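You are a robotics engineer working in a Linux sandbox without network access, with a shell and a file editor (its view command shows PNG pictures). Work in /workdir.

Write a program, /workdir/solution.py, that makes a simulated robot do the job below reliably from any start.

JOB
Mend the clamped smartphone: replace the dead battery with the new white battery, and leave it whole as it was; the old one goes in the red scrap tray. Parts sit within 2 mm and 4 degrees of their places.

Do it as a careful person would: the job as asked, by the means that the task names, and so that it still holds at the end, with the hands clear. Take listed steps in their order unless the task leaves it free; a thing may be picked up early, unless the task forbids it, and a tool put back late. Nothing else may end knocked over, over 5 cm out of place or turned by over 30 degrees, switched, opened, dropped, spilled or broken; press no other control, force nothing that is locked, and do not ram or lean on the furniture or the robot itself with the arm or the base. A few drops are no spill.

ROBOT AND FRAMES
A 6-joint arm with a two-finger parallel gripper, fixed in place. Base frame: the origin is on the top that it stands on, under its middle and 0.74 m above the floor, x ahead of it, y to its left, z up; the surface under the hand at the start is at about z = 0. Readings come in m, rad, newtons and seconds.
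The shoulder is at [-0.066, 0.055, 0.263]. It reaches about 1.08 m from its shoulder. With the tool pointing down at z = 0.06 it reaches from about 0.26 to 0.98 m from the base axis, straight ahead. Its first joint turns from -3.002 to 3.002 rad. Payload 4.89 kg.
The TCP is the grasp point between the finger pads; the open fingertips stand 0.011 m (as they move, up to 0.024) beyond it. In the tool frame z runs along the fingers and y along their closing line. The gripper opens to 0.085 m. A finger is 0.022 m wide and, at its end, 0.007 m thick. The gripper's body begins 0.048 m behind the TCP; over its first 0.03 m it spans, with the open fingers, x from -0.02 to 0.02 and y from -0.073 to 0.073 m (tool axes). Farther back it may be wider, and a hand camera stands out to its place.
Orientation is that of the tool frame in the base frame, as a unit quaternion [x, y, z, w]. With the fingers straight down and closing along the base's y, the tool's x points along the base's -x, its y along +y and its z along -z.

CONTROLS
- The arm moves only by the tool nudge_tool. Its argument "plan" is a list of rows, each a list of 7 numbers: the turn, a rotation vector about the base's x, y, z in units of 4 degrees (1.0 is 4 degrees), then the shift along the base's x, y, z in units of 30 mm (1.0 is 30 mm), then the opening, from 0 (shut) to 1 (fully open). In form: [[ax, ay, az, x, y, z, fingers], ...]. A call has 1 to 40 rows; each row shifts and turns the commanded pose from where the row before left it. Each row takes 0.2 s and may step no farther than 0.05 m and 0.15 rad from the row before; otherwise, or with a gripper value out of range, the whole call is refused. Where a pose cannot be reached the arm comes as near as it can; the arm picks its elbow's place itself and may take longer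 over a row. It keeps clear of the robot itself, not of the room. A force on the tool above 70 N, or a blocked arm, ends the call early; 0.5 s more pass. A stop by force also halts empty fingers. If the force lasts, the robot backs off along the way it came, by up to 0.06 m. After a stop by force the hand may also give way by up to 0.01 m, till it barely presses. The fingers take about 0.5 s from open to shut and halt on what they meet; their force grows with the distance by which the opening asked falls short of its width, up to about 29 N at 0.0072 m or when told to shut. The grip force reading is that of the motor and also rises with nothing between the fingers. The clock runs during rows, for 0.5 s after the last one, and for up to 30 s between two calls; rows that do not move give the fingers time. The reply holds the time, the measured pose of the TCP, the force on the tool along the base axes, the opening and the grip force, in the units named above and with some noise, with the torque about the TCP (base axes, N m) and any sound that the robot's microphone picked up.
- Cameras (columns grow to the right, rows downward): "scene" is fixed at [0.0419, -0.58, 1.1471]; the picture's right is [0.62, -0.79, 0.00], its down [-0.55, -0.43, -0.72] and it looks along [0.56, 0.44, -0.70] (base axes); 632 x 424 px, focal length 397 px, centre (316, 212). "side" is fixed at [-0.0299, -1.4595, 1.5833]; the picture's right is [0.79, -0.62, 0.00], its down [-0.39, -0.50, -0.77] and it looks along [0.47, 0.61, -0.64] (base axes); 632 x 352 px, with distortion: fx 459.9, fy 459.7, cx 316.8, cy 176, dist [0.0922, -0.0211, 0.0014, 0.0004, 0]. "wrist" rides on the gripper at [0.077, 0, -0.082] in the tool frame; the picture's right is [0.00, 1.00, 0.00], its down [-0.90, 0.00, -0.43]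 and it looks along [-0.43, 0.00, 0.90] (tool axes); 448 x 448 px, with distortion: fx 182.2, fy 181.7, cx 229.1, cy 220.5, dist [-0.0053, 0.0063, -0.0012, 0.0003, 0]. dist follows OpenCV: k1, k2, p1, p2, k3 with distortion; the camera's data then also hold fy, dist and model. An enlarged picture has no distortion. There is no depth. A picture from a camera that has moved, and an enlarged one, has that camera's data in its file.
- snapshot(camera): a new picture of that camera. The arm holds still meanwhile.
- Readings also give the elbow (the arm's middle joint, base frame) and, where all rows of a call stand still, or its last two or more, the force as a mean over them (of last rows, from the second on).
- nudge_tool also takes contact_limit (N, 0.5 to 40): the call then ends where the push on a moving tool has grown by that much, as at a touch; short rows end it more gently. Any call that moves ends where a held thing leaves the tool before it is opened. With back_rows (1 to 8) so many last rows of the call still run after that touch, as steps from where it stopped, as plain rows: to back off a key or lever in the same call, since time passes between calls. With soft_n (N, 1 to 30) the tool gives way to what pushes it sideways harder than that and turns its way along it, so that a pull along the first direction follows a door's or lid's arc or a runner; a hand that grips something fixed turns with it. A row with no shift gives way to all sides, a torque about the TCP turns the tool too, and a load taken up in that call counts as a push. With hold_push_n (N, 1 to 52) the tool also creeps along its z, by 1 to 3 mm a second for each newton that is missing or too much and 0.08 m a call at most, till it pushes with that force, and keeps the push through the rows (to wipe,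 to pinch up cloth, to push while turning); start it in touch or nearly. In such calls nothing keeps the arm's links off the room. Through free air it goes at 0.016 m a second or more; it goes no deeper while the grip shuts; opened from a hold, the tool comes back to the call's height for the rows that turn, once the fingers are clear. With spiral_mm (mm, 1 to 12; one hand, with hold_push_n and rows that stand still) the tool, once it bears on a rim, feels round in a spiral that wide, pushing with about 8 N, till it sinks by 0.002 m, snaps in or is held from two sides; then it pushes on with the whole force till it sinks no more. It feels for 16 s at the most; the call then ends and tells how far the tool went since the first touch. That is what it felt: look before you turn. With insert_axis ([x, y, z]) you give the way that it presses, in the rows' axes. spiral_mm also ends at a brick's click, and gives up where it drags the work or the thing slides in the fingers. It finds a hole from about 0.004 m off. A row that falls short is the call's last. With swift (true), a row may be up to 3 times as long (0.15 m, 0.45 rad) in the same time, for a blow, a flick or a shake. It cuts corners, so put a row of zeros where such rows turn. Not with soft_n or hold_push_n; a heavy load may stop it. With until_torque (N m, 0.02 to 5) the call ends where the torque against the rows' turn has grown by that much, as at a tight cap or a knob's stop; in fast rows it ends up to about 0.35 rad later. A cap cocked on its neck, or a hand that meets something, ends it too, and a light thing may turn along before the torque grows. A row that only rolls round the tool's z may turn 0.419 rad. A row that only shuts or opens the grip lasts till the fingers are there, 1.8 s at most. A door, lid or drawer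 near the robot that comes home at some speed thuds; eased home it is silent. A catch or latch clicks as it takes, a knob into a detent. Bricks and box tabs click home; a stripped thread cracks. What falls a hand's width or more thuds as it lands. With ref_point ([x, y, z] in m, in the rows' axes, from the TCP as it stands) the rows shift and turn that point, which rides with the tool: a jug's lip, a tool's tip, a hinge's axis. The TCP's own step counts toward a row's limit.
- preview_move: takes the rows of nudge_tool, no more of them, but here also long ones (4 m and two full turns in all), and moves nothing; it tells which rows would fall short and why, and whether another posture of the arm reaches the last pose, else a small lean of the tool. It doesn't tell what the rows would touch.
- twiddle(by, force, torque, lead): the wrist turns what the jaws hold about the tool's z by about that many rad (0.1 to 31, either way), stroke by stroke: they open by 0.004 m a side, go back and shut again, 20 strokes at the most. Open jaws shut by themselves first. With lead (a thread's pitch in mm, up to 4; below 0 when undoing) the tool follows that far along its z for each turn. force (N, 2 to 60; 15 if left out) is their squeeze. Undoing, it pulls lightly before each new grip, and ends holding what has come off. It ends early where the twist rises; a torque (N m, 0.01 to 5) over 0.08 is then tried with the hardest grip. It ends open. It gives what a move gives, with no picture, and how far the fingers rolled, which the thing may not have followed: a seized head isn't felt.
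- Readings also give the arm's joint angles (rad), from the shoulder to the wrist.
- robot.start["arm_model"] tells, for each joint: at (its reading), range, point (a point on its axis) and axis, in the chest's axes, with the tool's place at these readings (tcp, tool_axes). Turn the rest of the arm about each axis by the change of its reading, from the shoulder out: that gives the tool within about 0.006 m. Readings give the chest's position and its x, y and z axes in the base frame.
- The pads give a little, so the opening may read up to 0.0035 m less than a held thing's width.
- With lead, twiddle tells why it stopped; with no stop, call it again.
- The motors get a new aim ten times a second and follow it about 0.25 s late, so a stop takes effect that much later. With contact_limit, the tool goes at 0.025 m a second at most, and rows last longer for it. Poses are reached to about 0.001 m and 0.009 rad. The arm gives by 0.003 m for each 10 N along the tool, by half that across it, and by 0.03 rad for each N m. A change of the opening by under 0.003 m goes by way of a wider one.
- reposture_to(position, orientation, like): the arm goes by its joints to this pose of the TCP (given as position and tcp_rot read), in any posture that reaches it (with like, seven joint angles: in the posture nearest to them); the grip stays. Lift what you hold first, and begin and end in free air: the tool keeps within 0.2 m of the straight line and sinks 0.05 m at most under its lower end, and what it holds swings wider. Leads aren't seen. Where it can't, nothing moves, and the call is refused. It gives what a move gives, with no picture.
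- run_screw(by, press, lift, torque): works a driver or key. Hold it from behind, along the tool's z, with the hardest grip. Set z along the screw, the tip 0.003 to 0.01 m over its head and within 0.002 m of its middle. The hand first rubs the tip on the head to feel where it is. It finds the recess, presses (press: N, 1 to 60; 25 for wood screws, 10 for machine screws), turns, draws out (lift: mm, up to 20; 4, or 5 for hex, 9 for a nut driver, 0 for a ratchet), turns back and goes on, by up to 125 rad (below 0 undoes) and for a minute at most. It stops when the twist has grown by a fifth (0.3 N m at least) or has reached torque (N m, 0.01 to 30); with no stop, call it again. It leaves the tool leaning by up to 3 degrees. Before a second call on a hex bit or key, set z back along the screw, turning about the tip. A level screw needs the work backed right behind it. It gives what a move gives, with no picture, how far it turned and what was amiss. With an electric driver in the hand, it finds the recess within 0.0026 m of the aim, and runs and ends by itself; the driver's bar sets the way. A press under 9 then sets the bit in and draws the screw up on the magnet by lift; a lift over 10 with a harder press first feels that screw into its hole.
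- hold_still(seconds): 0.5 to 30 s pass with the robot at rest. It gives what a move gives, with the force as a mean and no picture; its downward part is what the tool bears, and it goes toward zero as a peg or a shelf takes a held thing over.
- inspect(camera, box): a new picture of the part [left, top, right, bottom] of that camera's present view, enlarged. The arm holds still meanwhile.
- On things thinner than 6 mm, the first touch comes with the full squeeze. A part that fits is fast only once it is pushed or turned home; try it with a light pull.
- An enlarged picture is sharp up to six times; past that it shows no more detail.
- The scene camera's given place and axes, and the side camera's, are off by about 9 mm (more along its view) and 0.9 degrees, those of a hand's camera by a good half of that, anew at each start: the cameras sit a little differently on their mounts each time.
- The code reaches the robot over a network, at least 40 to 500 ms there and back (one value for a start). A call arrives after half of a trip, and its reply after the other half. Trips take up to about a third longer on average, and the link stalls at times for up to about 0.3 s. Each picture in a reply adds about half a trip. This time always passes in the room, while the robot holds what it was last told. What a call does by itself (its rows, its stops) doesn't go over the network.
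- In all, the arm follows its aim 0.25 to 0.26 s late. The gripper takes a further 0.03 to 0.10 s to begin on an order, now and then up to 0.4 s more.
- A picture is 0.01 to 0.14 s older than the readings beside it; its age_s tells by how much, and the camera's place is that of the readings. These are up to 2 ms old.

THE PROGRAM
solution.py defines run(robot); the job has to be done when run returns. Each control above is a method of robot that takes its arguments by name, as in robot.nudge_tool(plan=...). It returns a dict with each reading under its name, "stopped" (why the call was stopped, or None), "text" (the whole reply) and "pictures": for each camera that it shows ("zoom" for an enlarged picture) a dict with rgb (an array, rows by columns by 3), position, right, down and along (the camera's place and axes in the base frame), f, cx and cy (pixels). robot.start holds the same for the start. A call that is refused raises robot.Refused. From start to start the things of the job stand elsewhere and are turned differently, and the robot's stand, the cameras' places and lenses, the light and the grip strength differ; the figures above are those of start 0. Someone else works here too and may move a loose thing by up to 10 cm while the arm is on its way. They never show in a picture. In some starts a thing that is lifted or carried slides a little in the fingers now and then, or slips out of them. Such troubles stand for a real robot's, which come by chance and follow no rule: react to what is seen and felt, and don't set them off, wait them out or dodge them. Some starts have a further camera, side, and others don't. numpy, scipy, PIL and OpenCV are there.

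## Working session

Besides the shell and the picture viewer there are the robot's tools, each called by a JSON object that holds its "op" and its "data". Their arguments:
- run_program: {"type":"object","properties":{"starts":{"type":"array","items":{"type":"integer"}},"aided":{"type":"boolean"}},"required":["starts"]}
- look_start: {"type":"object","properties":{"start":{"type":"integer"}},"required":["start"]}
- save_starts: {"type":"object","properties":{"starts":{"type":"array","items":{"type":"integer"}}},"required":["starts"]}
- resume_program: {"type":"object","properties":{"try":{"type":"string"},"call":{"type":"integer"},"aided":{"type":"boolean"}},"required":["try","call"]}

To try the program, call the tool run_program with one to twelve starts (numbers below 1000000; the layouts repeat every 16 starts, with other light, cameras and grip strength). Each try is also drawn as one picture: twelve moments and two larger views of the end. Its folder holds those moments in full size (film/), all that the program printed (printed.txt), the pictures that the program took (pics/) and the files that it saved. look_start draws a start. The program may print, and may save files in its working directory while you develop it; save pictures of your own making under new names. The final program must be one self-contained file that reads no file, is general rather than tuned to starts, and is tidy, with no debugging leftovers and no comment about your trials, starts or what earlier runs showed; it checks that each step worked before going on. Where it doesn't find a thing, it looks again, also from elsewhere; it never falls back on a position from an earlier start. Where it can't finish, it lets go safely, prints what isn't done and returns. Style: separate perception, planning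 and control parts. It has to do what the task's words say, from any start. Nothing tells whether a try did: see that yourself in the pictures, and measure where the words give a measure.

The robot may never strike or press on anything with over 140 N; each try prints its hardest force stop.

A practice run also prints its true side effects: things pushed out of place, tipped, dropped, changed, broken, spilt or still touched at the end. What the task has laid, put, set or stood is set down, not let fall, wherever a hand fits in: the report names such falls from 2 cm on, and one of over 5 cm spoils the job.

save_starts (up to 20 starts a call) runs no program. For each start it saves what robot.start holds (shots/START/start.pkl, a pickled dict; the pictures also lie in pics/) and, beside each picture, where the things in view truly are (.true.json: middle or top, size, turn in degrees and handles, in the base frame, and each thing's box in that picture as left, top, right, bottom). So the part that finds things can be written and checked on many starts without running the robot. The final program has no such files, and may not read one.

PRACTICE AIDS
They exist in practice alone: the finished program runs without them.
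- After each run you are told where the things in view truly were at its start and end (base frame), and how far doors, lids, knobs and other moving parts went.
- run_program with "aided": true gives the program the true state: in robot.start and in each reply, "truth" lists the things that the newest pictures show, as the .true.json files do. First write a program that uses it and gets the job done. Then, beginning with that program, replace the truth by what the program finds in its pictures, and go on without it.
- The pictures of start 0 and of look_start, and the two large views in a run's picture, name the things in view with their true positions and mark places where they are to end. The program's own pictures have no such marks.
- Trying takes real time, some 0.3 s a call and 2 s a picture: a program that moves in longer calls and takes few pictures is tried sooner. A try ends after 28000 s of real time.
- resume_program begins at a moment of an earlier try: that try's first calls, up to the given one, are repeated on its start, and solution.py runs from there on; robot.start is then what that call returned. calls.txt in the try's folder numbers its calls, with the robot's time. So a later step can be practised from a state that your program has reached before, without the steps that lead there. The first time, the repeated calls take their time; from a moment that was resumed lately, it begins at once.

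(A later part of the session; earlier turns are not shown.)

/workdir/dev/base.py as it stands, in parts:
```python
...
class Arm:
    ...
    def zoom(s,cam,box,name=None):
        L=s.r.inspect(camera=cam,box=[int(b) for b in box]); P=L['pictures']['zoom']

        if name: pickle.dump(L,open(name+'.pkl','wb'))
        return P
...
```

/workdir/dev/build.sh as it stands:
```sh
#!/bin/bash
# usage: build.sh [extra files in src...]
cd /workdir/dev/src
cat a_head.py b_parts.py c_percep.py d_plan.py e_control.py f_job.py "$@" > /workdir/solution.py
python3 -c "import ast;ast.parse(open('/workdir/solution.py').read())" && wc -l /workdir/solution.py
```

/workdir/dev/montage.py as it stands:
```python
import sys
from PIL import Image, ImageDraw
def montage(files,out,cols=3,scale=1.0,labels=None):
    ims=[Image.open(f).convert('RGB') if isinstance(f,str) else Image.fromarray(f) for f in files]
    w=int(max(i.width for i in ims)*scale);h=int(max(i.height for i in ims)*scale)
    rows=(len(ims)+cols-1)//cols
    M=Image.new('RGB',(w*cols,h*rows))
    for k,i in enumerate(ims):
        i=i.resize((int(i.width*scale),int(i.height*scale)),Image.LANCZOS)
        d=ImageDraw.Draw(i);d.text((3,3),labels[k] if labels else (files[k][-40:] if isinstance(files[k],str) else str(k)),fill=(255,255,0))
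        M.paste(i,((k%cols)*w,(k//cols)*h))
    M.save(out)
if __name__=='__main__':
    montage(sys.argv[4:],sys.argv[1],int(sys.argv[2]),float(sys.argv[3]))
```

```bash
cd /workdir; ls runs/027_start5 | head -30; grep -n -i "limit\|stopped\|force" runs/027_start5/printed.txt | cut -c1-260 | head -60; cat dev/brief.sh
```

```text
calls.txt
film
film.png
pics
printed.txt
solution.py
v001.pkl
v002.pkl
v003.pkl
v004.pkl
v005.pkl
v006.pkl
v007.pkl
v008.pkl
v009.pkl
v010.pkl
v011.pkl
v012.pkl
v013.pkl
v014.pkl
v015.pkl
v016.pkl
v017.pkl
v018.pkl
v019.pkl
v020.pkl
v021.pkl
v022.pkl
v023.pkl
v024.pkl
33:      [77.8] [442.91  -6.9   33.8 ] yaw 0.42 tilt [ 0.35 -2.18] F [-0.3 -0.4  0.6] T [0.02, 0.0, -0.04] o 0.0307  stopped in row 30: the force on the tool changed by as much  
58:      [123.7] [170.46 -85.63  26.7 ] yaw 0.20 tilt [-0.11 -0.11] F [ 0.4 -0.4  1.6] T [-0.03, -0.01, -0.01] o 0.0148  stopped in row 30: the force on the tool changed by as much  
87:      [174.8] [307.31   1.78  25.6 ] yaw 1.57 tilt [0.15 5.84] F [-0.6  0.   0.4] T [-0.03, -0.01, -0.04] o 0.0551  stopped in row 29: the force on the tool changed by as much  
117:      [227.7] [-0.09 -7.93 46.1 ] yaw -0.38 tilt [-0.67  5.72] F [ 1.  -1.3  1.5] T [0.05, -0.06, -0.03] o 0.0556  stopped in row 9: the force on the tool changed by as much a 
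121:      [230.3] [-0.79 -8.53 47.3 ] yaw -0.26 tilt [-0.33  5.61] F [ 1.45  0.4  18.79] T [0.06, 0.01, 0.01] o 0.0556  stopped in row 1: the force on the tool passed its limit at  
127:      [242.0] [-0.99 -9.33 54.8 ] yaw 0.08 tilt [0.34 3.09] F [-1.3 -0.5  0.5] T [-0.03, 0.02, 0.0] o 0.0034 ['snap'] stopped in row 15: the force on the tool changed by as much  
153:      [287.7] [-18.16  50.28  54.7 ] yaw -0.03 tilt [-0.34 -0.34] F [ 1.4 -0.9  0.5] T [0.04, 0.08, -0.02] o 0.0145 ['snap'] stopped in row 5: the force on the tool changed by as much a 
161:      [299.6] [ 4.14 48.06 54.5 ] yaw 0.42 tilt [-0.11 -0.11] F [-0.2  0.3  2.2] T [-0.04, -0.01, 0.01] o 0.0035 ['snap'] stopped in row 16: the force on the tool changed by as much  
183:      [352.6] [ 0.01 -8.03 59.3 ] yaw 0.42 tilt [ 0.23 -0.11] F [-0.4  0.8 -0.3] T [-0.02, 0.01, -0.01] o 0.0308  stopped in row 10: the force on the tool changed by as much  
#!/bin/bash
# brief.sh RUN : the notable lines of each try
for f in /workdir/runs/$(printf %03d $1)_start*/printed.txt; do echo "== $f"; grep -E "Trouble|Stopped|Finding|come loose|NONE|lean|SHORT|press |calib|Traceback|Error|recover|withdraw|PICTURE|${2:-zzzz}" $f | cut -c1-${3:-170}; done
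```

```bash
cd /workdir; cat dev/sv.py; cat dev/ov.py; cat dev/refit.py; tail -40 runs/027_start8/printed.txt | cut -c1-220
```

```text
"""show saved views: python3 dev/sv.py run n n n"""
import sys,glob; sys.path.insert(0,'/workdir/dev')
import pickle,time
exec(''.join(open(f'/workdir/dev/src/{n}.py').read() for n in ('a_head','b_parts','c_percep','d_plan')))
from montage import montage
np.set_printoptions(precision=2,suppress=True,linewidth=170)
PARTS={p.name:p for p in (COVER,PLATE,NEW_BATTERY,DEAD_BATTERY,TRAY)}
def rundir(run): a,_,b=str(run).partition('_'); return glob.glob(f'/workdir/runs/{int(a):03d}_start{b or chr(42)}')[0]
def getv(run,n):
    d=pickle.load(open(f'{rundir(run)}/v{int(n):03d}.pkl','rb')); return View(d,d['camera'],d['tool'],d['opening']),d['tag']
def show(v,d,T,sc=2):
    im=cv2.resize(v.rgb.astype(np.uint8),None,fx=sc,fy=sc,interpolation=cv2.INTER_CUBIC)
    if d is None: return im
    m=Matches(v,d,T,0.6); W=apply(T,d.points); sh=v.shows(W)
    for p,k in zip(v.project(W),sh): cv2.circle(im,tuple(int(a) for a in np.clip((p+.5)*sc,-9999,9999)),1,(255,255,0) if k else (0,0,255),-1)
    ok=abs(m.misfit(T))<m.tolerance
    for p,k in zip(m.pixels,ok): cv2.circle(im,tuple(int(a) for a in (p+.5)*sc),1,(0,255,255) if k else (255,0,0),-1)
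    return im
def desc(T): return f'{T[:3,3]*1000} yaw {yaw_of(T)/DEG:.2f} tilt {T[:2,2]/DEG}'
if __name__=='__main__':
    ims=[]
    for n in sys.argv[2:]:
        v,tag=getv(sys.argv[1],n); ims.append(show(v,PARTS[tag[0]].drawing if tag[0] in PARTS else None,tag[1]))
    k=len(ims); montage(ims,'/tmp/m.png',min(k,2) if k<=4 else 3 if k<=6 else 4,0.9 if k<=2 else 0.7 if k<=4 else 0.55 if k<=6 else 0.45,sys.argv[2:])
import sys; sys.path.insert(0,'/workdir/dev')
from sv import *
ims=[]
for n in sys.argv[2:]:
    v,tag=getv(sys.argv[1],n); p=PARTS[tag[0]]
    s=fit(v,p.drawing,tag[1],LEVEL if p is TRAY else FREELY); print(n,s.quality,desc(inv(tag[1])@s.pose))
    ims.append(show(v,p.drawing,s.pose))
k=len(ims); montage(ims,'/tmp/m.png',min(k,2) if k<=4 else 3,0.9 if k<=2 else 0.8 if k<=4 else 0.55,sys.argv[2:])
import sys; sys.path.insert(0,'/workdir/dev')
from sv import *
import os
for run in sys.argv[1:]:
    for f in sorted(glob.glob(rundir(run)+'/v*.pkl')):
        n=int(f[-7:-4]); v,tag=getv(run,n)
        if tag[0] not in PARTS or len(tag)>2: continue
        p=PARTS[tag[0]]
        s=fit(v,p.drawing,tag[1],LEVEL if p is TRAY else FREELY)
        d=inv(tag[1])@s.pose
        print(run,n,p.name[:12].ljust(12),f'q {s.quality:.2f} exp {s.matches.expected:.0f}',desc(d))
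    unreachable ['[-136.47   53.42   26.3 ] yaw -0.00 tilt']
    unreachable ['[-204.48   65.02   26.3 ] yaw -0.00 tilt']
    unreachable ['[ 112.45 -180.9    26.3 ] yaw -0.00 tilt']
    spots [array([ 118., -113.]), array([ 190., -113.]), array([ 222., -177.])]
    sight camera cover plate: v16 q 0.99 [-0.17 48.12 30.74] yaw -0.03 tilt [-0.03  0.97] TRUE [0.328, -0.204, 0.032] -90.0 tilt 0
    feel short -0.5 lateral [-0.05  0.31] F [-0.03  0.16  0.2 ]
    fingers 6 -> 14.9 ff 34.9 F [-0.21 -0.6   0.39] z 55.6
      [124.9] [-18.68  51.08  68.7 ] yaw 0.34 tilt [0.23 0.46] F [ 0.17  0.14 -0.15] T [-0.01, 0.03, 0.04] o 0.0149 ['pop']  
    sight camera cover plate: v17 q 1.00 [-1.16 49.3  43.68] yaw 0.15 tilt [0.07 0.15] TRUE [0.329, -0.203, 0.045] -90.0 tilt 0
    held [ 0.46 -0.24 -0.1 ] [-0.3   0.12  0.18] ff 35.0
  park  t=124.9 call=93 cpu=3
    sight camera cover plate: v18 q 0.94 [ 116.86 -112.74   42.6 ] yaw 0.10 tilt [-0.18  0.19] TRUE [0.167, -0.321, 0.045] -90.0 tilt 0
    held [ 0.53 -0.55  0.26] [-0.08  0.43  0.22] ff 35.0
      [138.0] [ 100.91 -111.14   27.2 ] yaw 0.11 tilt [ 0.46 -0.11] F [0.  0.2 0.4] T [-0.01, -0.03, 0.0] o 0.0149  stopped in row 29: the force on the tool changed by as much  
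    feel short 4.6 lateral [-0.34 -0.82] F [0.  0.2 0.4]
    fingers 25 -> 24.7 ff 0.0 F [ 0.13 -0.09  0.04] z 27.3
  locate camera cover plate t=143.4 call=101 cpu=3
    search v19 camera cover plate n3 r0.02: q 0.65 [ 118.53 -112.79    1.57] yaw -0.01 tilt [-0.3  -0.05]
    sight camera cover plate: NONE
    search v20 camera cover plate n4 r0.14: q 0.60 [ 119.08 -113.45    1.12] yaw 0.17 tilt [ 1.19 -1.22]
    search v21 camera cover plate n3 r0.02: q 0.62 [ 118.79 -112.89    1.7 ] yaw -0.03 tilt [-0.24 -0.06]
    sight camera cover plate: NONE
    search v22 camera cover plate n24 r0.07: q 0.61 [ 119.01 -112.04    0.43] yaw -2.42 tilt [-10.13 -10.48]
    search v23 camera cover plate n3 r0.02: q 0.71 [ 118.86 -112.26   -0.55] yaw -0.50 tilt [-3.35 -1.79]
    sight camera cover plate: NONE
    search v24 camera cover plate n4 r0.25: q 1.00 [ 119.44 -113.5     1.33] yaw -0.08 tilt [-0.49 -0.51]
    search v25 camera cover plate n3 r0.02: q 0.65 [ 118.53 -113.      1.76] yaw -0.07 tilt [-0.48  0.16]
    sight camera cover plate: NONE
    search v26 camera cover plate n4 r0.25: q 0.98 [ 119.13 -113.82    0.92] yaw -0.02 tilt [0.24 0.08]
    search v27 camera cover plate n3 r0.02: q 0.62 [ 118.66 -112.78    1.54] yaw -0.01 tilt [-0.2  -0.12]
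    sight camera cover plate: NONE
    search v28 camera cover plate n4 r0.25: q 0.96 [ 119.71 -114.      1.05] yaw -0.02 tilt [-0.71  0.48]
    search v29 camera cover plate n3 r0.02: q 0.65 [ 118.69 -112.87    1.69] yaw -0.05 tilt [-0.5  -0.01]
    sight camera cover plate: NONE
    search v30 camera cover plate n4 r0.25: q 0.97 [ 118.94 -113.21   -0.34] yaw 0.30 tilt [ 1.3  -0.99]
    search v31 camera cover plate n3 r0.02: q 0.68 [ 118.71 -112.22   -0.48] yaw 0.23 tilt [-3.11 -0.9 ]
    sight camera cover plate: NONE
    search v32 camera cover plate n4 r0.25: q 0.43 [429.29  87.78  45.58] yaw 90.26 tilt [-1.   -3.69]
Stopped: the camera cover plate was not found. Not done: take off the camera cover plate; put the dead battery in the scrap tray; fit the new battery; fit the camera cover plate; fit the back cover; leave the dead batter
  withdraw  t=202.9 call=144 cpu=20
```

```bash
cd /workdir; sed -n 100,135p runs/027_start5/printed.txt | cut -c1-260; python3 dev/sv.py 27_8 19 21 23 24
```

```text
    unreachable ['[  86.29 -174.37   20.77] yaw 0.00 tilt ']
    unreachable ['[ 158.27 -170.14   20.77] yaw 0.00 tilt ']
    unreachable ['[ 230.27 -169.71   20.77] yaw 0.00 tilt ']
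    spots [array([ 314., -133.])]
    unreachable ['[ 29.98   9.03 100.  ] yaw 0.00 tilt [0.', '[ -3.33 -13.11  42.77] yaw 0.00 tilt [0.']
    unreachable ['[ 29.92  10.15 100.  ] yaw 0.00 tilt [-0', '[ -3.32 -12.09  42.74] yaw 0.00 tilt [-0']
    lean -6.0
    sight new battery: v35 q 1.00 [167.61  12.33  18.99] yaw 14.85 tilt [ 0.04 -0.12] TRUE [0.198, -0.42, 0.017] -75.0 tilt 0
    feel short -1.5 lateral [-0.75  0.11] F [-0.62  0.24  0.12]
    fingers 46 -> 55.6 ff 27.6 F [ 0.06 -0.14  0.57] z 33.7
    sight new battery: v36 q 0.92 [167.47  11.6   47.2 ] yaw 14.76 tilt [ 0.39 -0.08] TRUE [0.197, -0.42, 0.045] -75.0 tilt 0
    held [-0.14  2.81 -0.98] [-5.99 -0.51 -0.24] ff 27.6
  seat  t=212.9 call=190 cpu=8
    sight new battery: v37 q 0.93 [  0.49 -10.65  47.8 ] yaw 0.30 tilt [0.08 0.15] TRUE [0.175, -0.255, 0.045] -90.0 tilt 0
    held [-0.09  2.78 -0.97] [-5.97 -0.47 -0.31] ff 27.5
    sight new battery: v38 q 0.98 [  0.75 -10.59  37.66] yaw -0.09 tilt [-0.19 -0.15] TRUE [0.176, -0.255, 0.035] -90.0 tilt 0
    held [-0.1   2.79 -1.03] [-5.88 -0.45 -0.26] ff 27.3
      [227.7] [-0.09 -7.93 46.1 ] yaw -0.38 tilt [-0.67  5.72] F [ 1.  -1.3  1.5] T [0.05, -0.06, -0.03] o 0.0556  stopped in row 9: the force on the tool changed by as much a 
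    feel short 4.4 lateral [ 0.27 -0.04] F [ 1.  -1.3  1.5]
    sight new battery: v39 q 0.95 [  0.95 -10.46  31.92] yaw -0.08 tilt [-0.32 -1.04] TRUE [0.175, -0.255, 0.031] -90.0 tilt 1
    held [-0.26  2.31  0.27] [-6.64 -0.1  -0.24] ff 28.0
      [230.3] [-0.79 -8.53 47.3 ] yaw -0.26 tilt [-0.33  5.61] F [ 1.45  0.4  18.79] T [0.06, 0.01, 0.01] o 0.0556  stopped in row 1: the force on the tool passed its limit at  
    fingers 65 -> 65.7 ff 0.2 F [-0.16 -0.17  0.07] z 50.3
  press new battery t=236.1 call=208 cpu=8
    sight new battery: v40 q 0.95 [ -0.1  -10.37  29.83] yaw 0.29 tilt [-0.23 -0.91] TRUE [0.175, -0.254, 0.029] -90.0 tilt 0
    unreachable ['[ 29.98   9.03 100.  ] yaw 0.00 tilt [0.', '[ -3.33 -13.11  51.1 ] yaw 0.00 tilt [0.']
    lean -3.0
      [242.0] [-0.99 -9.33 54.8 ] yaw 0.08 tilt [0.34 3.09] F [-1.3 -0.5  0.5] T [-0.03, 0.02, 0.0] o 0.0034 ['snap'] stopped in row 15: the force on the tool changed by as much  
    feel short 3.7 lateral [-0.11  0.99] F [-1.3 -0.5  0.5]
  locate new battery t=243.9 call=214 cpu=8
    sight new battery: v41 q 0.87 [ -0.13 -10.92  29.6 ] yaw 0.44 tilt [ 0.08 -0.31] TRUE [0.175, -0.254, 0.028] -90.0 tilt 0
Done: fit the new battery.
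  locate camera cover plate t=246.7 call=218 cpu=8
    sight camera cover plate: v42 q 0.93 [188.   -87.63   1.4 ] yaw 0.05 tilt [-0.2  -0.03] TRUE [0.093, -0.442, 0.003] -90.0 tilt 0
  pick camera cover plate t=249.8 call=221 cpu=8
    unreachable ['[  67.52 -143.35   26.3 ] yaw 0.00 tilt ']
```

View /tmp/m.png

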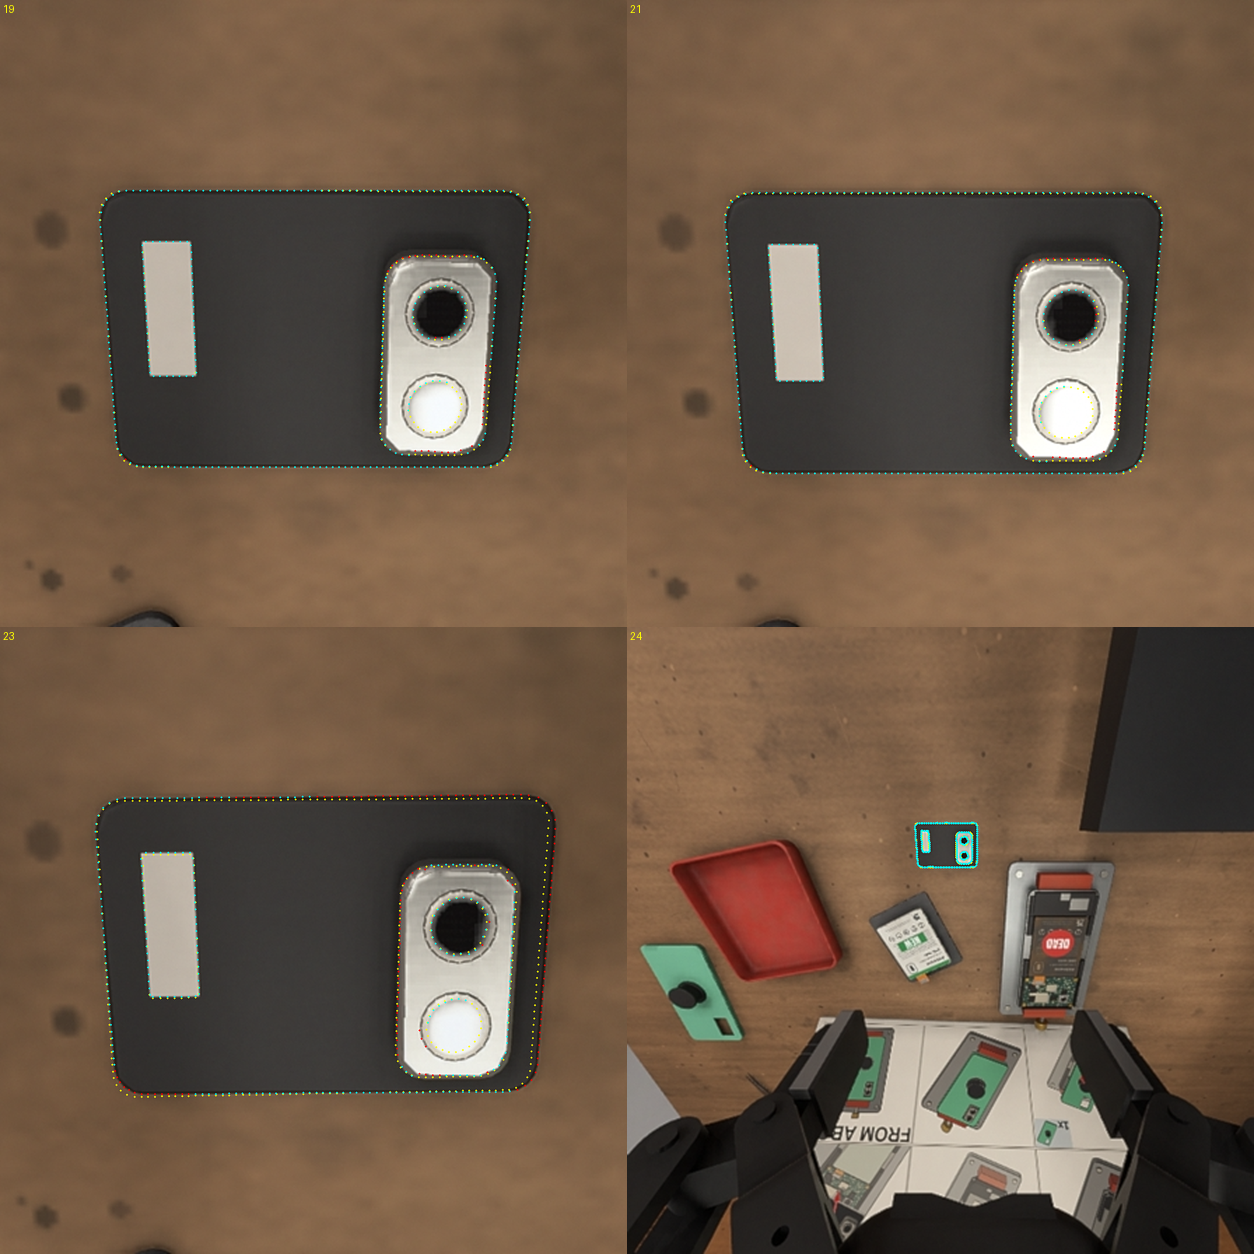

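```bash
cd /workdir; sed -n 195,212p runs/027_start5/calls.txt | cut -c1-700; ls runs/027_start5/pics | head; ls runs/027_start5/film
```

```text
195 218.6 s inspect
196 220.0 s nudge_tool
197 221.3 s nudge_tool
198 222.6 s nudge_tool
199 223.9 s nudge_tool
200 225.2 s nudge_tool
201 227.7 s nudge_tool
202 229.2 s nudge_tool
203 229.4 s inspect
204 230.3 s nudge_tool
205 231.4 s nudge_tool
206 232.7 s nudge_tool
207 234.2 s nudge_tool
208 236.1 s nudge_tool
209 236.3 s inspect
210 236.6 s preview_move
211 236.8 s preview_move
212 238.3 s nudge_tool
000_scene.json
000_scene.png
000_side.json
000_side.png
000_wrist.json
000_wrist.png
001_scene.json
001_scene.png
002_zoom.json
002_zoom.png
00_0s.png
01_16s.png
02_35s.png
03_59s.png
04_84s.png
05_108s.png
06_132s.png
07_175s.png
08_209s.png
09_261s.png
10_309s.png
11_378s.png
```

```bash
cd /workdir; cat dev/src/x2.py; cat > dev/src/x3.py <<'EOF'


def run(robot):
    print(robot.start['text'])
    o = 46/85
    for k in range(3):
        r = robot.nudge_tool(plan=[[0,0,0,0,0,0,o]]*3)
        print(r['text'])
    p = robot.snapshot(camera='wrist')
EOF
dev/build.sh x3.py
```

```text
def run(robot):
    arm=Arm(robot)
    b=Bench(flat_pose((0.280,-0.204,0.032),-90*DEG))
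    def prev(*Ts):
        rows=[row for s,e in zip([arm.tool,*Ts],Ts) for row in arm._rows(*difference(s,e),8,0.085)]
        return robot.preview_move(plan=rows)['text'][:230]
    print(robot.start['joint angles'])
    ov=b.overview()
    print('direct',prev(ov))
    for w in ways(arm.tool,ov): print('way',prev(*w))
    for d in ((0.02,0,0),(0,0.02,0),(0,-0.02,0),(-0.02,0,0),(0,0,0.02),(0,0,-0.02)):
        print(d,prev(pose(d)@arm.tool))
    for x in (0.05,0.1,0.15): print('via',x,prev(pose((x,0,0))@arm.tool,ov))
    for z in (0.03,0.07,0.1,0.22,0.32):
        print('z',z)
        for v in (0,-0.05,-0.1,-0.15,-0.2,-0.25,-0.3):
            print('  ',v,''.join('.' if 'every' in prev(pose((0.15,0,0))@arm.tool,hand_at(b.frame,(u,0,0.15)),hand_at(b.frame,(u,v,z))) else '#' for u in (0,0.1,0.2,0.3,0.4,0.5)))
1176 /workdir/solution.py
```

{"op": "resume_program", "data": {"try": "027_start5", "call": 202, "aided": true}}

```text
start 5: the program ran to its end; ended at 231 s after 4 calls; force stops 1, the hardest at 70 N; side effects: mend new is still touched; picture: runs/028_start5/film.png
truly, at the start (base frame, m): white battery middle [0.198, -0.42, 0.017], turned -75.0 degrees; camera cover plate middle [0.228, -0.254, 0.032], turned -90.0 degrees; green back cover middle [0.18, -0.254, 0.036], turned -90.0 degrees; red scrap tray top [0.184, -0.56, 0.003], turned -88.0 degrees; red scrap tray middle [0.184, -0.56, 0.012], turned -88.0 degrees; leaflet middle [0.417, -0.296, 0.133], turned -95.0 degrees; battery rest middle [0.192, -0.422, 0.007], turned -75.0 degrees; steel tweezers middle [0.455, -0.674, 0.002], turned -70.0 degrees
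truly, at the end (base frame, m): white battery middle [0.175, -0.254, 0.029], turned -90.0 degrees; camera cover plate middle [0.093, -0.442, 0.003], turned -90.0 degrees; green back cover middle [0.182, -0.697, 0.011], turned -90.0 degrees; dead battery middle [0.185, -0.561, 0.007], turned -88.0 degrees; red scrap tray top [0.184, -0.561, 0.003], turned -88.0 degrees; battery rest middle [0.192, -0.422, 0.007], turned -75.0 degrees; leaflet middle [0.417, -0.296, 0.133], turned -95.0 degrees; red scrap tray middle [0.184, -0.561, 0.012], turned -88.0 degrees
time_s: 226.5
position: [0.1722, -0.2541, 0.0463]
tcp_rot: [0.003, 0.999, -0.003, -0.051]
force: [-0.9, 0.0, -0.8]
mean force: [0.3, 0.98, 7.32]
ft_torque: [0.03, -0.04, -0.02]
opening: 0.0555
finger_force: 27.7
joint angles: [-1.56, 0.244, 0.0, 2.766, 3.018, 1.672, -1.555]
elbow: [0.0699, -0.1028, 0.6752]
joints allow a turn about the tool's z of: [1.92, -0.175]
chest position: [-0.0001, 0.0001, 0.263]
chest axes: [[1.0, 0.0, 0.0], [0.0, 1.0, 0.0], [0.0, 0.0, 1.0]]
stops so far: 1, the hardest at 70 N
stopped in row 4: the force on the tool passed its limit at 70 N (the readings are from after the stop); the commanded pose is now the measured one
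time_s: 227.8
position: [0.1722, -0.2542, 0.0463]
tcp_rot: [0.003, 0.999, -0.004, -0.051]
force: [0.2, -0.1, -0.5]
mean force: [-0.03, -0.27, -0.32]
ft_torque: [-0.03, -0.01, 0.0]
opening: 0.0555
finger_force: 27.2
joint angles: [-1.56, 0.246, 0.0, 2.768, 3.021, 1.672, -1.555]
elbow: [0.0699, -0.1028, 0.6752]
joints allow a turn about the tool's z of: [1.92, -0.175]
chest position: [-0.0001, 0.0001, 0.263]
chest axes: [[1.0, 0.0, 0.0], [0.0, 1.0, 0.0], [0.0, 0.0, 1.0]]
stops so far: 1, the hardest at 70 N
time_s: 229.1
position: [0.1722, -0.2542, 0.0463]
tcp_rot: [0.003, 0.999, -0.004, -0.051]
force: [0.4, -0.2, -0.4]
mean force: [0.18, -0.04, -0.06]
ft_torque: [0.0, 0.04, -0.02]
opening: 0.0555
finger_force: 27.3
joint angles: [-1.56, 0.246, 0.0, 2.768, 3.021, 1.672, -1.555]
elbow: [0.0699, -0.1028, 0.6752]
joints allow a turn about the tool's z of: [1.92, -0.175]
chest position: [-0.0001, 0.0001, 0.263]
chest axes: [[1.0, 0.0, 0.0], [0.0, 1.0, 0.0], [0.0, 0.0, 1.0]]
stops so far: 1, the hardest at 70 N
time_s: 230.4
position: [0.1722, -0.2541, 0.0463]
tcp_rot: [0.003, 0.999, -0.004, -0.051]
force: [0.0, -0.6, -0.9]
mean force: [-0.08, 0.02, -0.38]
ft_torque: [0.0, 0.03, -0.01]
opening: 0.0555
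finger_force: 27.5
joint angles: [-1.56, 0.246, 0.0, 2.768, 3.021, 1.672, -1.555]
elbow: [0.0699, -0.1028, 0.6752]
joints allow a turn about the tool's z of: [1.92, -0.175]
chest position: [-0.0001, 0.0001, 0.263]
chest axes: [[1.0, 0.0, 0.0], [0.0, 1.0, 0.0], [0.0, 0.0, 1.0]]
stops so far: 1, the hardest at 70 N
```

```bash
cd /workdir; cat > dev/src/x3.py <<'EOF'


def run(robot):
    def show(tag, r):
        print(tag, r['time_s'], r['position'], 'F', r['force'], 'mean', r.get('mean force'), 'T', r['ft_torque'], r['opening'], r['finger_force'], re.findall(r'heard: (.*)', r['text']), (r['stopped'] or '')[:70],
              [(t['centre'], t.get('tilt')) for t in r.get('truth', []) if 'white' in t['name'] and 'centre' in t])
    show('start', robot.start)
    o = 46/85
    show('still', robot.nudge_tool(plan=[[0,0,0,0,0,0,o]]*3))
    p = robot.inspect(camera='wrist', box=[120,150,340,370])
    for k in range(10):
        show('push', robot.nudge_tool(plan=[[0,0,0,0,0,-0.3/30,o]]+[[0,0,0,0,0,0,o]]*3))
    p = robot.inspect(camera='wrist', box=[120,150,340,370])
EOF
dev/build.sh x3.py
```

```text
1180 /workdir/solution.py
```

{"op": "resume_program", "data": {"try": "027_start5", "call": 201, "aided": true}}

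```text
start 5: the program ran to its end; ended at 242 s after 13 calls; force stops 3, the hardest at 70 N; side effects: mend new is still touched; picture: runs/029_start5/film.png
truly, at the start (base frame, m): white battery middle [0.198, -0.42, 0.017], turned -75.0 degrees; camera cover plate middle [0.228, -0.254, 0.032], turned -90.0 degrees; green back cover middle [0.18, -0.254, 0.036], turned -90.0 degrees; red scrap tray top [0.184, -0.56, 0.003], turned -88.0 degrees; red scrap tray middle [0.184, -0.56, 0.012], turned -88.0 degrees; leaflet middle [0.417, -0.296, 0.133], turned -95.0 degrees; battery rest middle [0.192, -0.422, 0.007], turned -75.0 degrees; steel tweezers middle [0.455, -0.674, 0.002], turned -70.0 degrees
truly, at the end (base frame, m): white battery middle [0.175, -0.253, 0.03], turned -90.0 degrees; camera cover plate middle [0.093, -0.442, 0.003], turned -90.0 degrees; green back cover middle [0.182, -0.697, 0.011], turned -90.0 degrees; dead battery middle [0.185, -0.561, 0.007], turned -88.0 degrees; red scrap tray top [0.184, -0.561, 0.003], turned -88.0 degrees; battery rest middle [0.192, -0.422, 0.007], turned -75.0 degrees; leaflet middle [0.417, -0.296, 0.133], turned -95.0 degrees; red scrap tray middle [0.184, -0.561, 0.012], turned -88.0 degrees
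start 224.7 [0.1722, -0.2543, 0.0462] F [-0.5, -1.5, 1.2] mean None T [0.09, -0.01, -0.03] 0.0552 27.0 [] stopped in row 8: the force on the tool changed by as much as was aske [([0.175, -0.255, 0.029], 0)]
still 226.0 [0.1722, -0.2542, 0.0463] F [0.6, -1.0, 1.0] mean [0.18, -0.37, 0.74] T [0.06, -0.04, -0.06] 0.0552 26.6 []  [([0.175, -0.254, 0.029], 0)]
push 227.8 [0.1722, -0.2542, 0.0463] F [1.1, -0.9, 2.3] mean [0.0, 0.13, 0.42] T [0.05, -0.03, -0.04] 0.0552 27.1 []  [([0.175, -0.254, 0.029], 0)]
push 229.3 [0.1722, -0.2541, 0.0463] F [0.0, 0.3, -1.0] mean [0.14, -0.02, 0.54] T [-0.01, 0.01, -0.03] 0.0552 27.0 []  [([0.175, -0.254, 0.03], 0)]
push 230.8 [0.1717, -0.2531, 0.0469] F [0.2, -1.7, -4.1] mean [0.12, -0.44, 5.3] T [-0.11, -0.02, 0.13] 0.0552 27.8 []  [([0.175, -0.253, 0.03], 1)]
push 231.7 [0.1718, -0.2541, 0.0473] F [0.6, -1.8, 1.2] mean None T [0.04, 0.02, 0.0] 0.0558 27.3 [] stopped in row 1: the force on the tool passed its limit at 70 N (the  [([0.175, -0.254, 0.03], 0)]
push 233.2 [0.1716, -0.2532, 0.0465] F [0.1, -1.7, -3.6] mean [0.42, -1.24, 5.07] T [-0.07, -0.01, 0.07] 0.0558 27.0 []  [([0.175, -0.253, 0.03], 0)]
push 234.7 [0.1718, -0.2538, 0.0473] F [0.2, -1.6, 2.3] mean [0.07, -1.95, 6.16] T [0.15, 0.0, -0.02] 0.0558 27.1 []  [([0.175, -0.254, 0.03], 0)]
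push 235.8 [0.1718, -0.2534, 0.047] F [0.6, -1.9, 0.6] mean None T [0.07, 0.02, -0.04] 0.0558 27.7 [] stopped in row 2: the force on the tool passed its limit at 70 N (the  [([0.175, -0.254, 0.03], 0)]
push 237.2 [0.1717, -0.2532, 0.0463] F [0.2, -8.4, -4.7] mean [0.44, -1.88, 3.76] T [-0.23, -0.03, 0.08] 0.0558 27.7 []  [([0.175, -0.253, 0.029], 0)]
push 239.7 [0.1719, -0.2534, 0.0466] F [0.6, -0.9, -0.7] mean [0.5, -1.44, 7.13] T [0.01, -0.01, 0.02] 0.0558 27.7 [] stopped in row 4: the force on the tool passed its limit at 70 N (the  [([0.175, -0.253, 0.029], 0)]
push 241.2 [0.1714, -0.2532, 0.0466] F [0.2, -1.9, -0.7] mean [0.73, -2.24, 4.17] T [0.11, -0.04, 0.05] 0.0558 27.8 []  [([0.174, -0.253, 0.029], 0)]
```

```bash
cd /workdir; ls runs/029_start5/pics | tail -8; python3 - <<'EOF'
import glob,cv2,numpy as np
fs=sorted(glob.glob('/workdir/runs/029_start5/pics/*zoom.png'))[-2:]
ims=[cv2.resize(cv2.imread(f),None,fx=1.6,fy=1.6,interpolation=cv2.INTER_CUBIC) for f in fs]
cv2.imwrite('/tmp/m.png',np.hstack(ims))
EOF
grep -h -A1 "feel short" runs/02[157]_start*/printed.txt | grep -B1 "fingers 46" | cut -c1-140
```

```text
233_zoom.json
233_zoom.png
245_zoom.json
245_zoom.png
    feel short -0.5 lateral [1.02 0.63] F [ 0.36 -0.3  -0.2 ]
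    fingers 46 -> 55.5 ff 16.7 F [-0.26 -0.19  0.29] z 34.1
--
    feel short 0.1 lateral [ 0.92 -0.58] F [ 0.07 -0.06 -0.4 ]
    fingers 46 -> 55.0 ff 23.6 F [-0.33 -0.03  0.11] z 34.5
--
    feel short -0.1 lateral [-0.31  0.26] F [ 0.33 -0.24 -0.33]
    fingers 46 -> 55.4 ff 25.0 F [0.   0.5  0.19] z 34.9
--
    feel short 0.0 lateral [-0.9   0.11] F [ 0.02  0.29 -0.37]
    fingers 46 -> 55.1 ff 27.3 F [0.06 0.43 0.87] z 46.5
--
    feel short -1.5 lateral [-0.75  0.11] F [-0.62  0.24  0.12]
    fingers 46 -> 55.6 ff 27.6 F [ 0.06 -0.14  0.57] z 33.7
```

View /tmp/m.png

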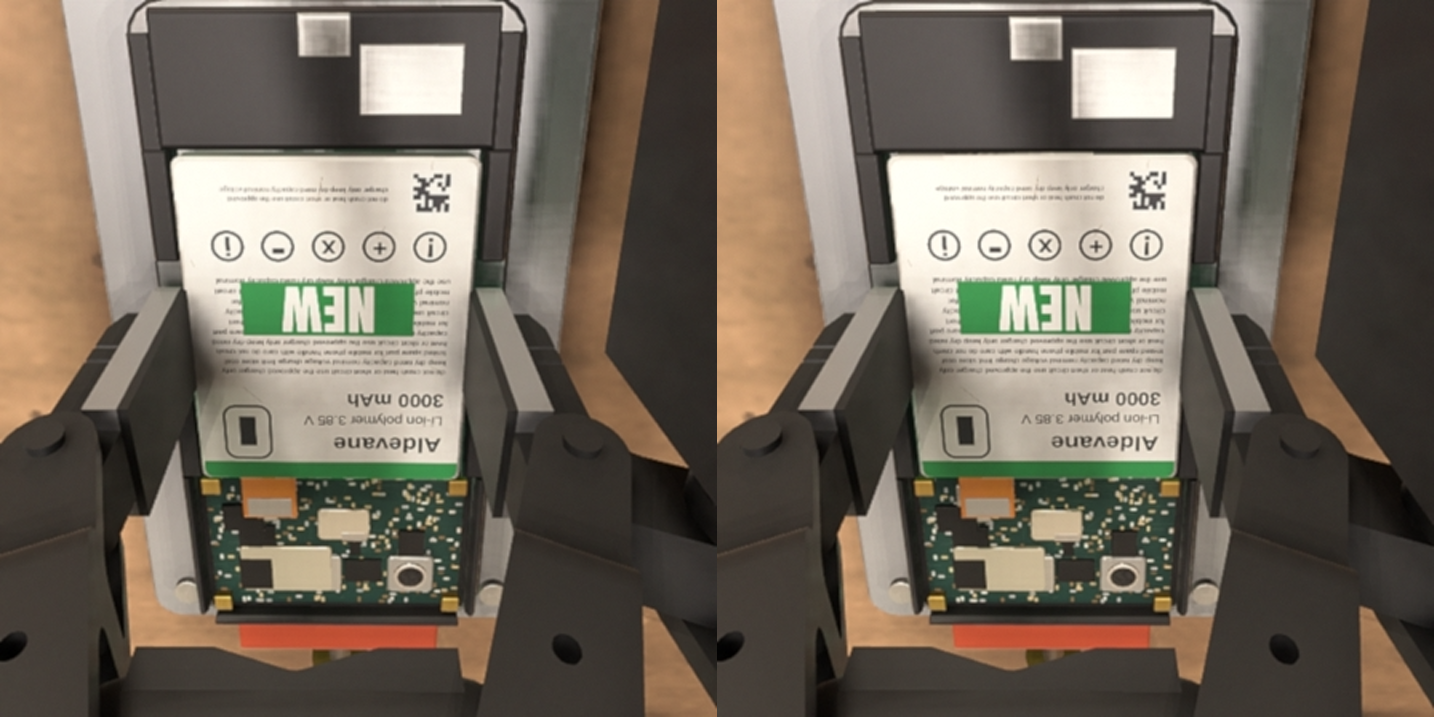

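```bash
cd /workdir; grep -h "snap" runs/02[0-7]_start*/printed.txt | cut -c1-200 | awk '{print}' | sed 's/T \[.*\] o/o/' | cut -c1-170; python3 dev/refit.py 27_8 27_5 27_14 25_0 21_1 > /tmp/refit_old.txt; wc -l /tmp/refit_old.txt
```

```text
    return self.call(self.robot.snapshot, camera=camera)["pictures"][camera]
    return self.call(self.robot.snapshot, camera=camera)["pictures"][camera]
      [208.4] [ -0.43 -10.95  45.7 ] yaw -0.07 tilt [-0.89  0.24] F [ 1.17 -1.72  2.79] o 0.0555 ['snap'] 
      [221.0] [ -0.53 -11.25  54.3 ] yaw 0.01 tilt [0.4  0.08] F [-0.1  0.1  0.4] o 0.0031 ['snap'] stopped in row 18: the force on the tool changed by as much 
      [263.7] [-18.43  50.32  55.  ] yaw -0.31 tilt [-0.49 -0.48] F [-0.39  0.16  1.05] o 0.0147 ['snap'] 
      [305.2] [-0.04 -8.85 58.2 ] yaw -0.56 tilt [ 0.08 -0.24] F [-1.1 -0.7 -3. ] o 0.0309 ['snap'] stopped in row 8: the force on the tool changed by as much a
      [234.7] [  0.25 -10.98  54.3 ] yaw -0.01 tilt [0.24 0.08] F [-0.6 -0.2 -1.7] o 0.0032 ['snap'] stopped in row 18: the force on the tool changed by as much  
      [281.6] [-18.03  51.1   55.3 ] yaw -0.41 tilt [-0.49 -0.16] F [-1.6 -2.6  2.1] o 0.0148 ['snap'] stopped in row 6: the force on the tool changed by as much a 
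      [334.1] [ 0.55 -8.38 57.1 ] yaw -4.06 tilt [ 2.31 -1.13] F [-0.5  1.2 -2.3] o 0.0307 ['snap'] stopped in row 9: the force on the tool changed by as much a 
      [203.9] [ 0.2  -8.75 54.9 ] yaw 0.12 tilt [0.23 3.21] F [ 0.5 -0.1  3.4] o 0.0031 ['snap'] stopped in row 16: the force on the tool changed by as much  
      [250.8] [-17.7   50.45  55.3 ] yaw 0.57 tilt [0.8  0.46] F [1.21 0.05 0.03] o 0.0148 ['snap']  
      [315.5] [ 0.8  -6.85 71.5 ] yaw 0.12 tilt [-0.34 -0.  ] F [-0.1  0.1  1.2] o 0.0046 ['snap'] stopped in row 16: the force on the tool changed by as much  
      [242.0] [-0.99 -9.33 54.8 ] yaw 0.08 tilt [0.34 3.09] F [-1.3 -0.5  0.5] o 0.0034 ['snap'] stopped in row 15: the force on the tool changed by as much  
      [287.7] [-18.16  50.28  54.7 ] yaw -0.03 tilt [-0.34 -0.34] F [ 1.4 -0.9  0.5] o 0.0145 ['snap'] stopped in row 5: the force on the tool changed by as much a 
      [299.6] [ 4.14 48.06 54.5 ] yaw 0.42 tilt [-0.11 -0.11] F [-0.2  0.3  2.2] o 0.0035 ['snap'] stopped in row 16: the force on the tool changed by as much  
      [355.6] [-0.09 -8.13 59.1 ] yaw 0.42 tilt [ 0.34 -0.11] F [-1.36  5.41  4.17] o 0.0308 ['snap']  
214 /tmp/refit_old.txt
```

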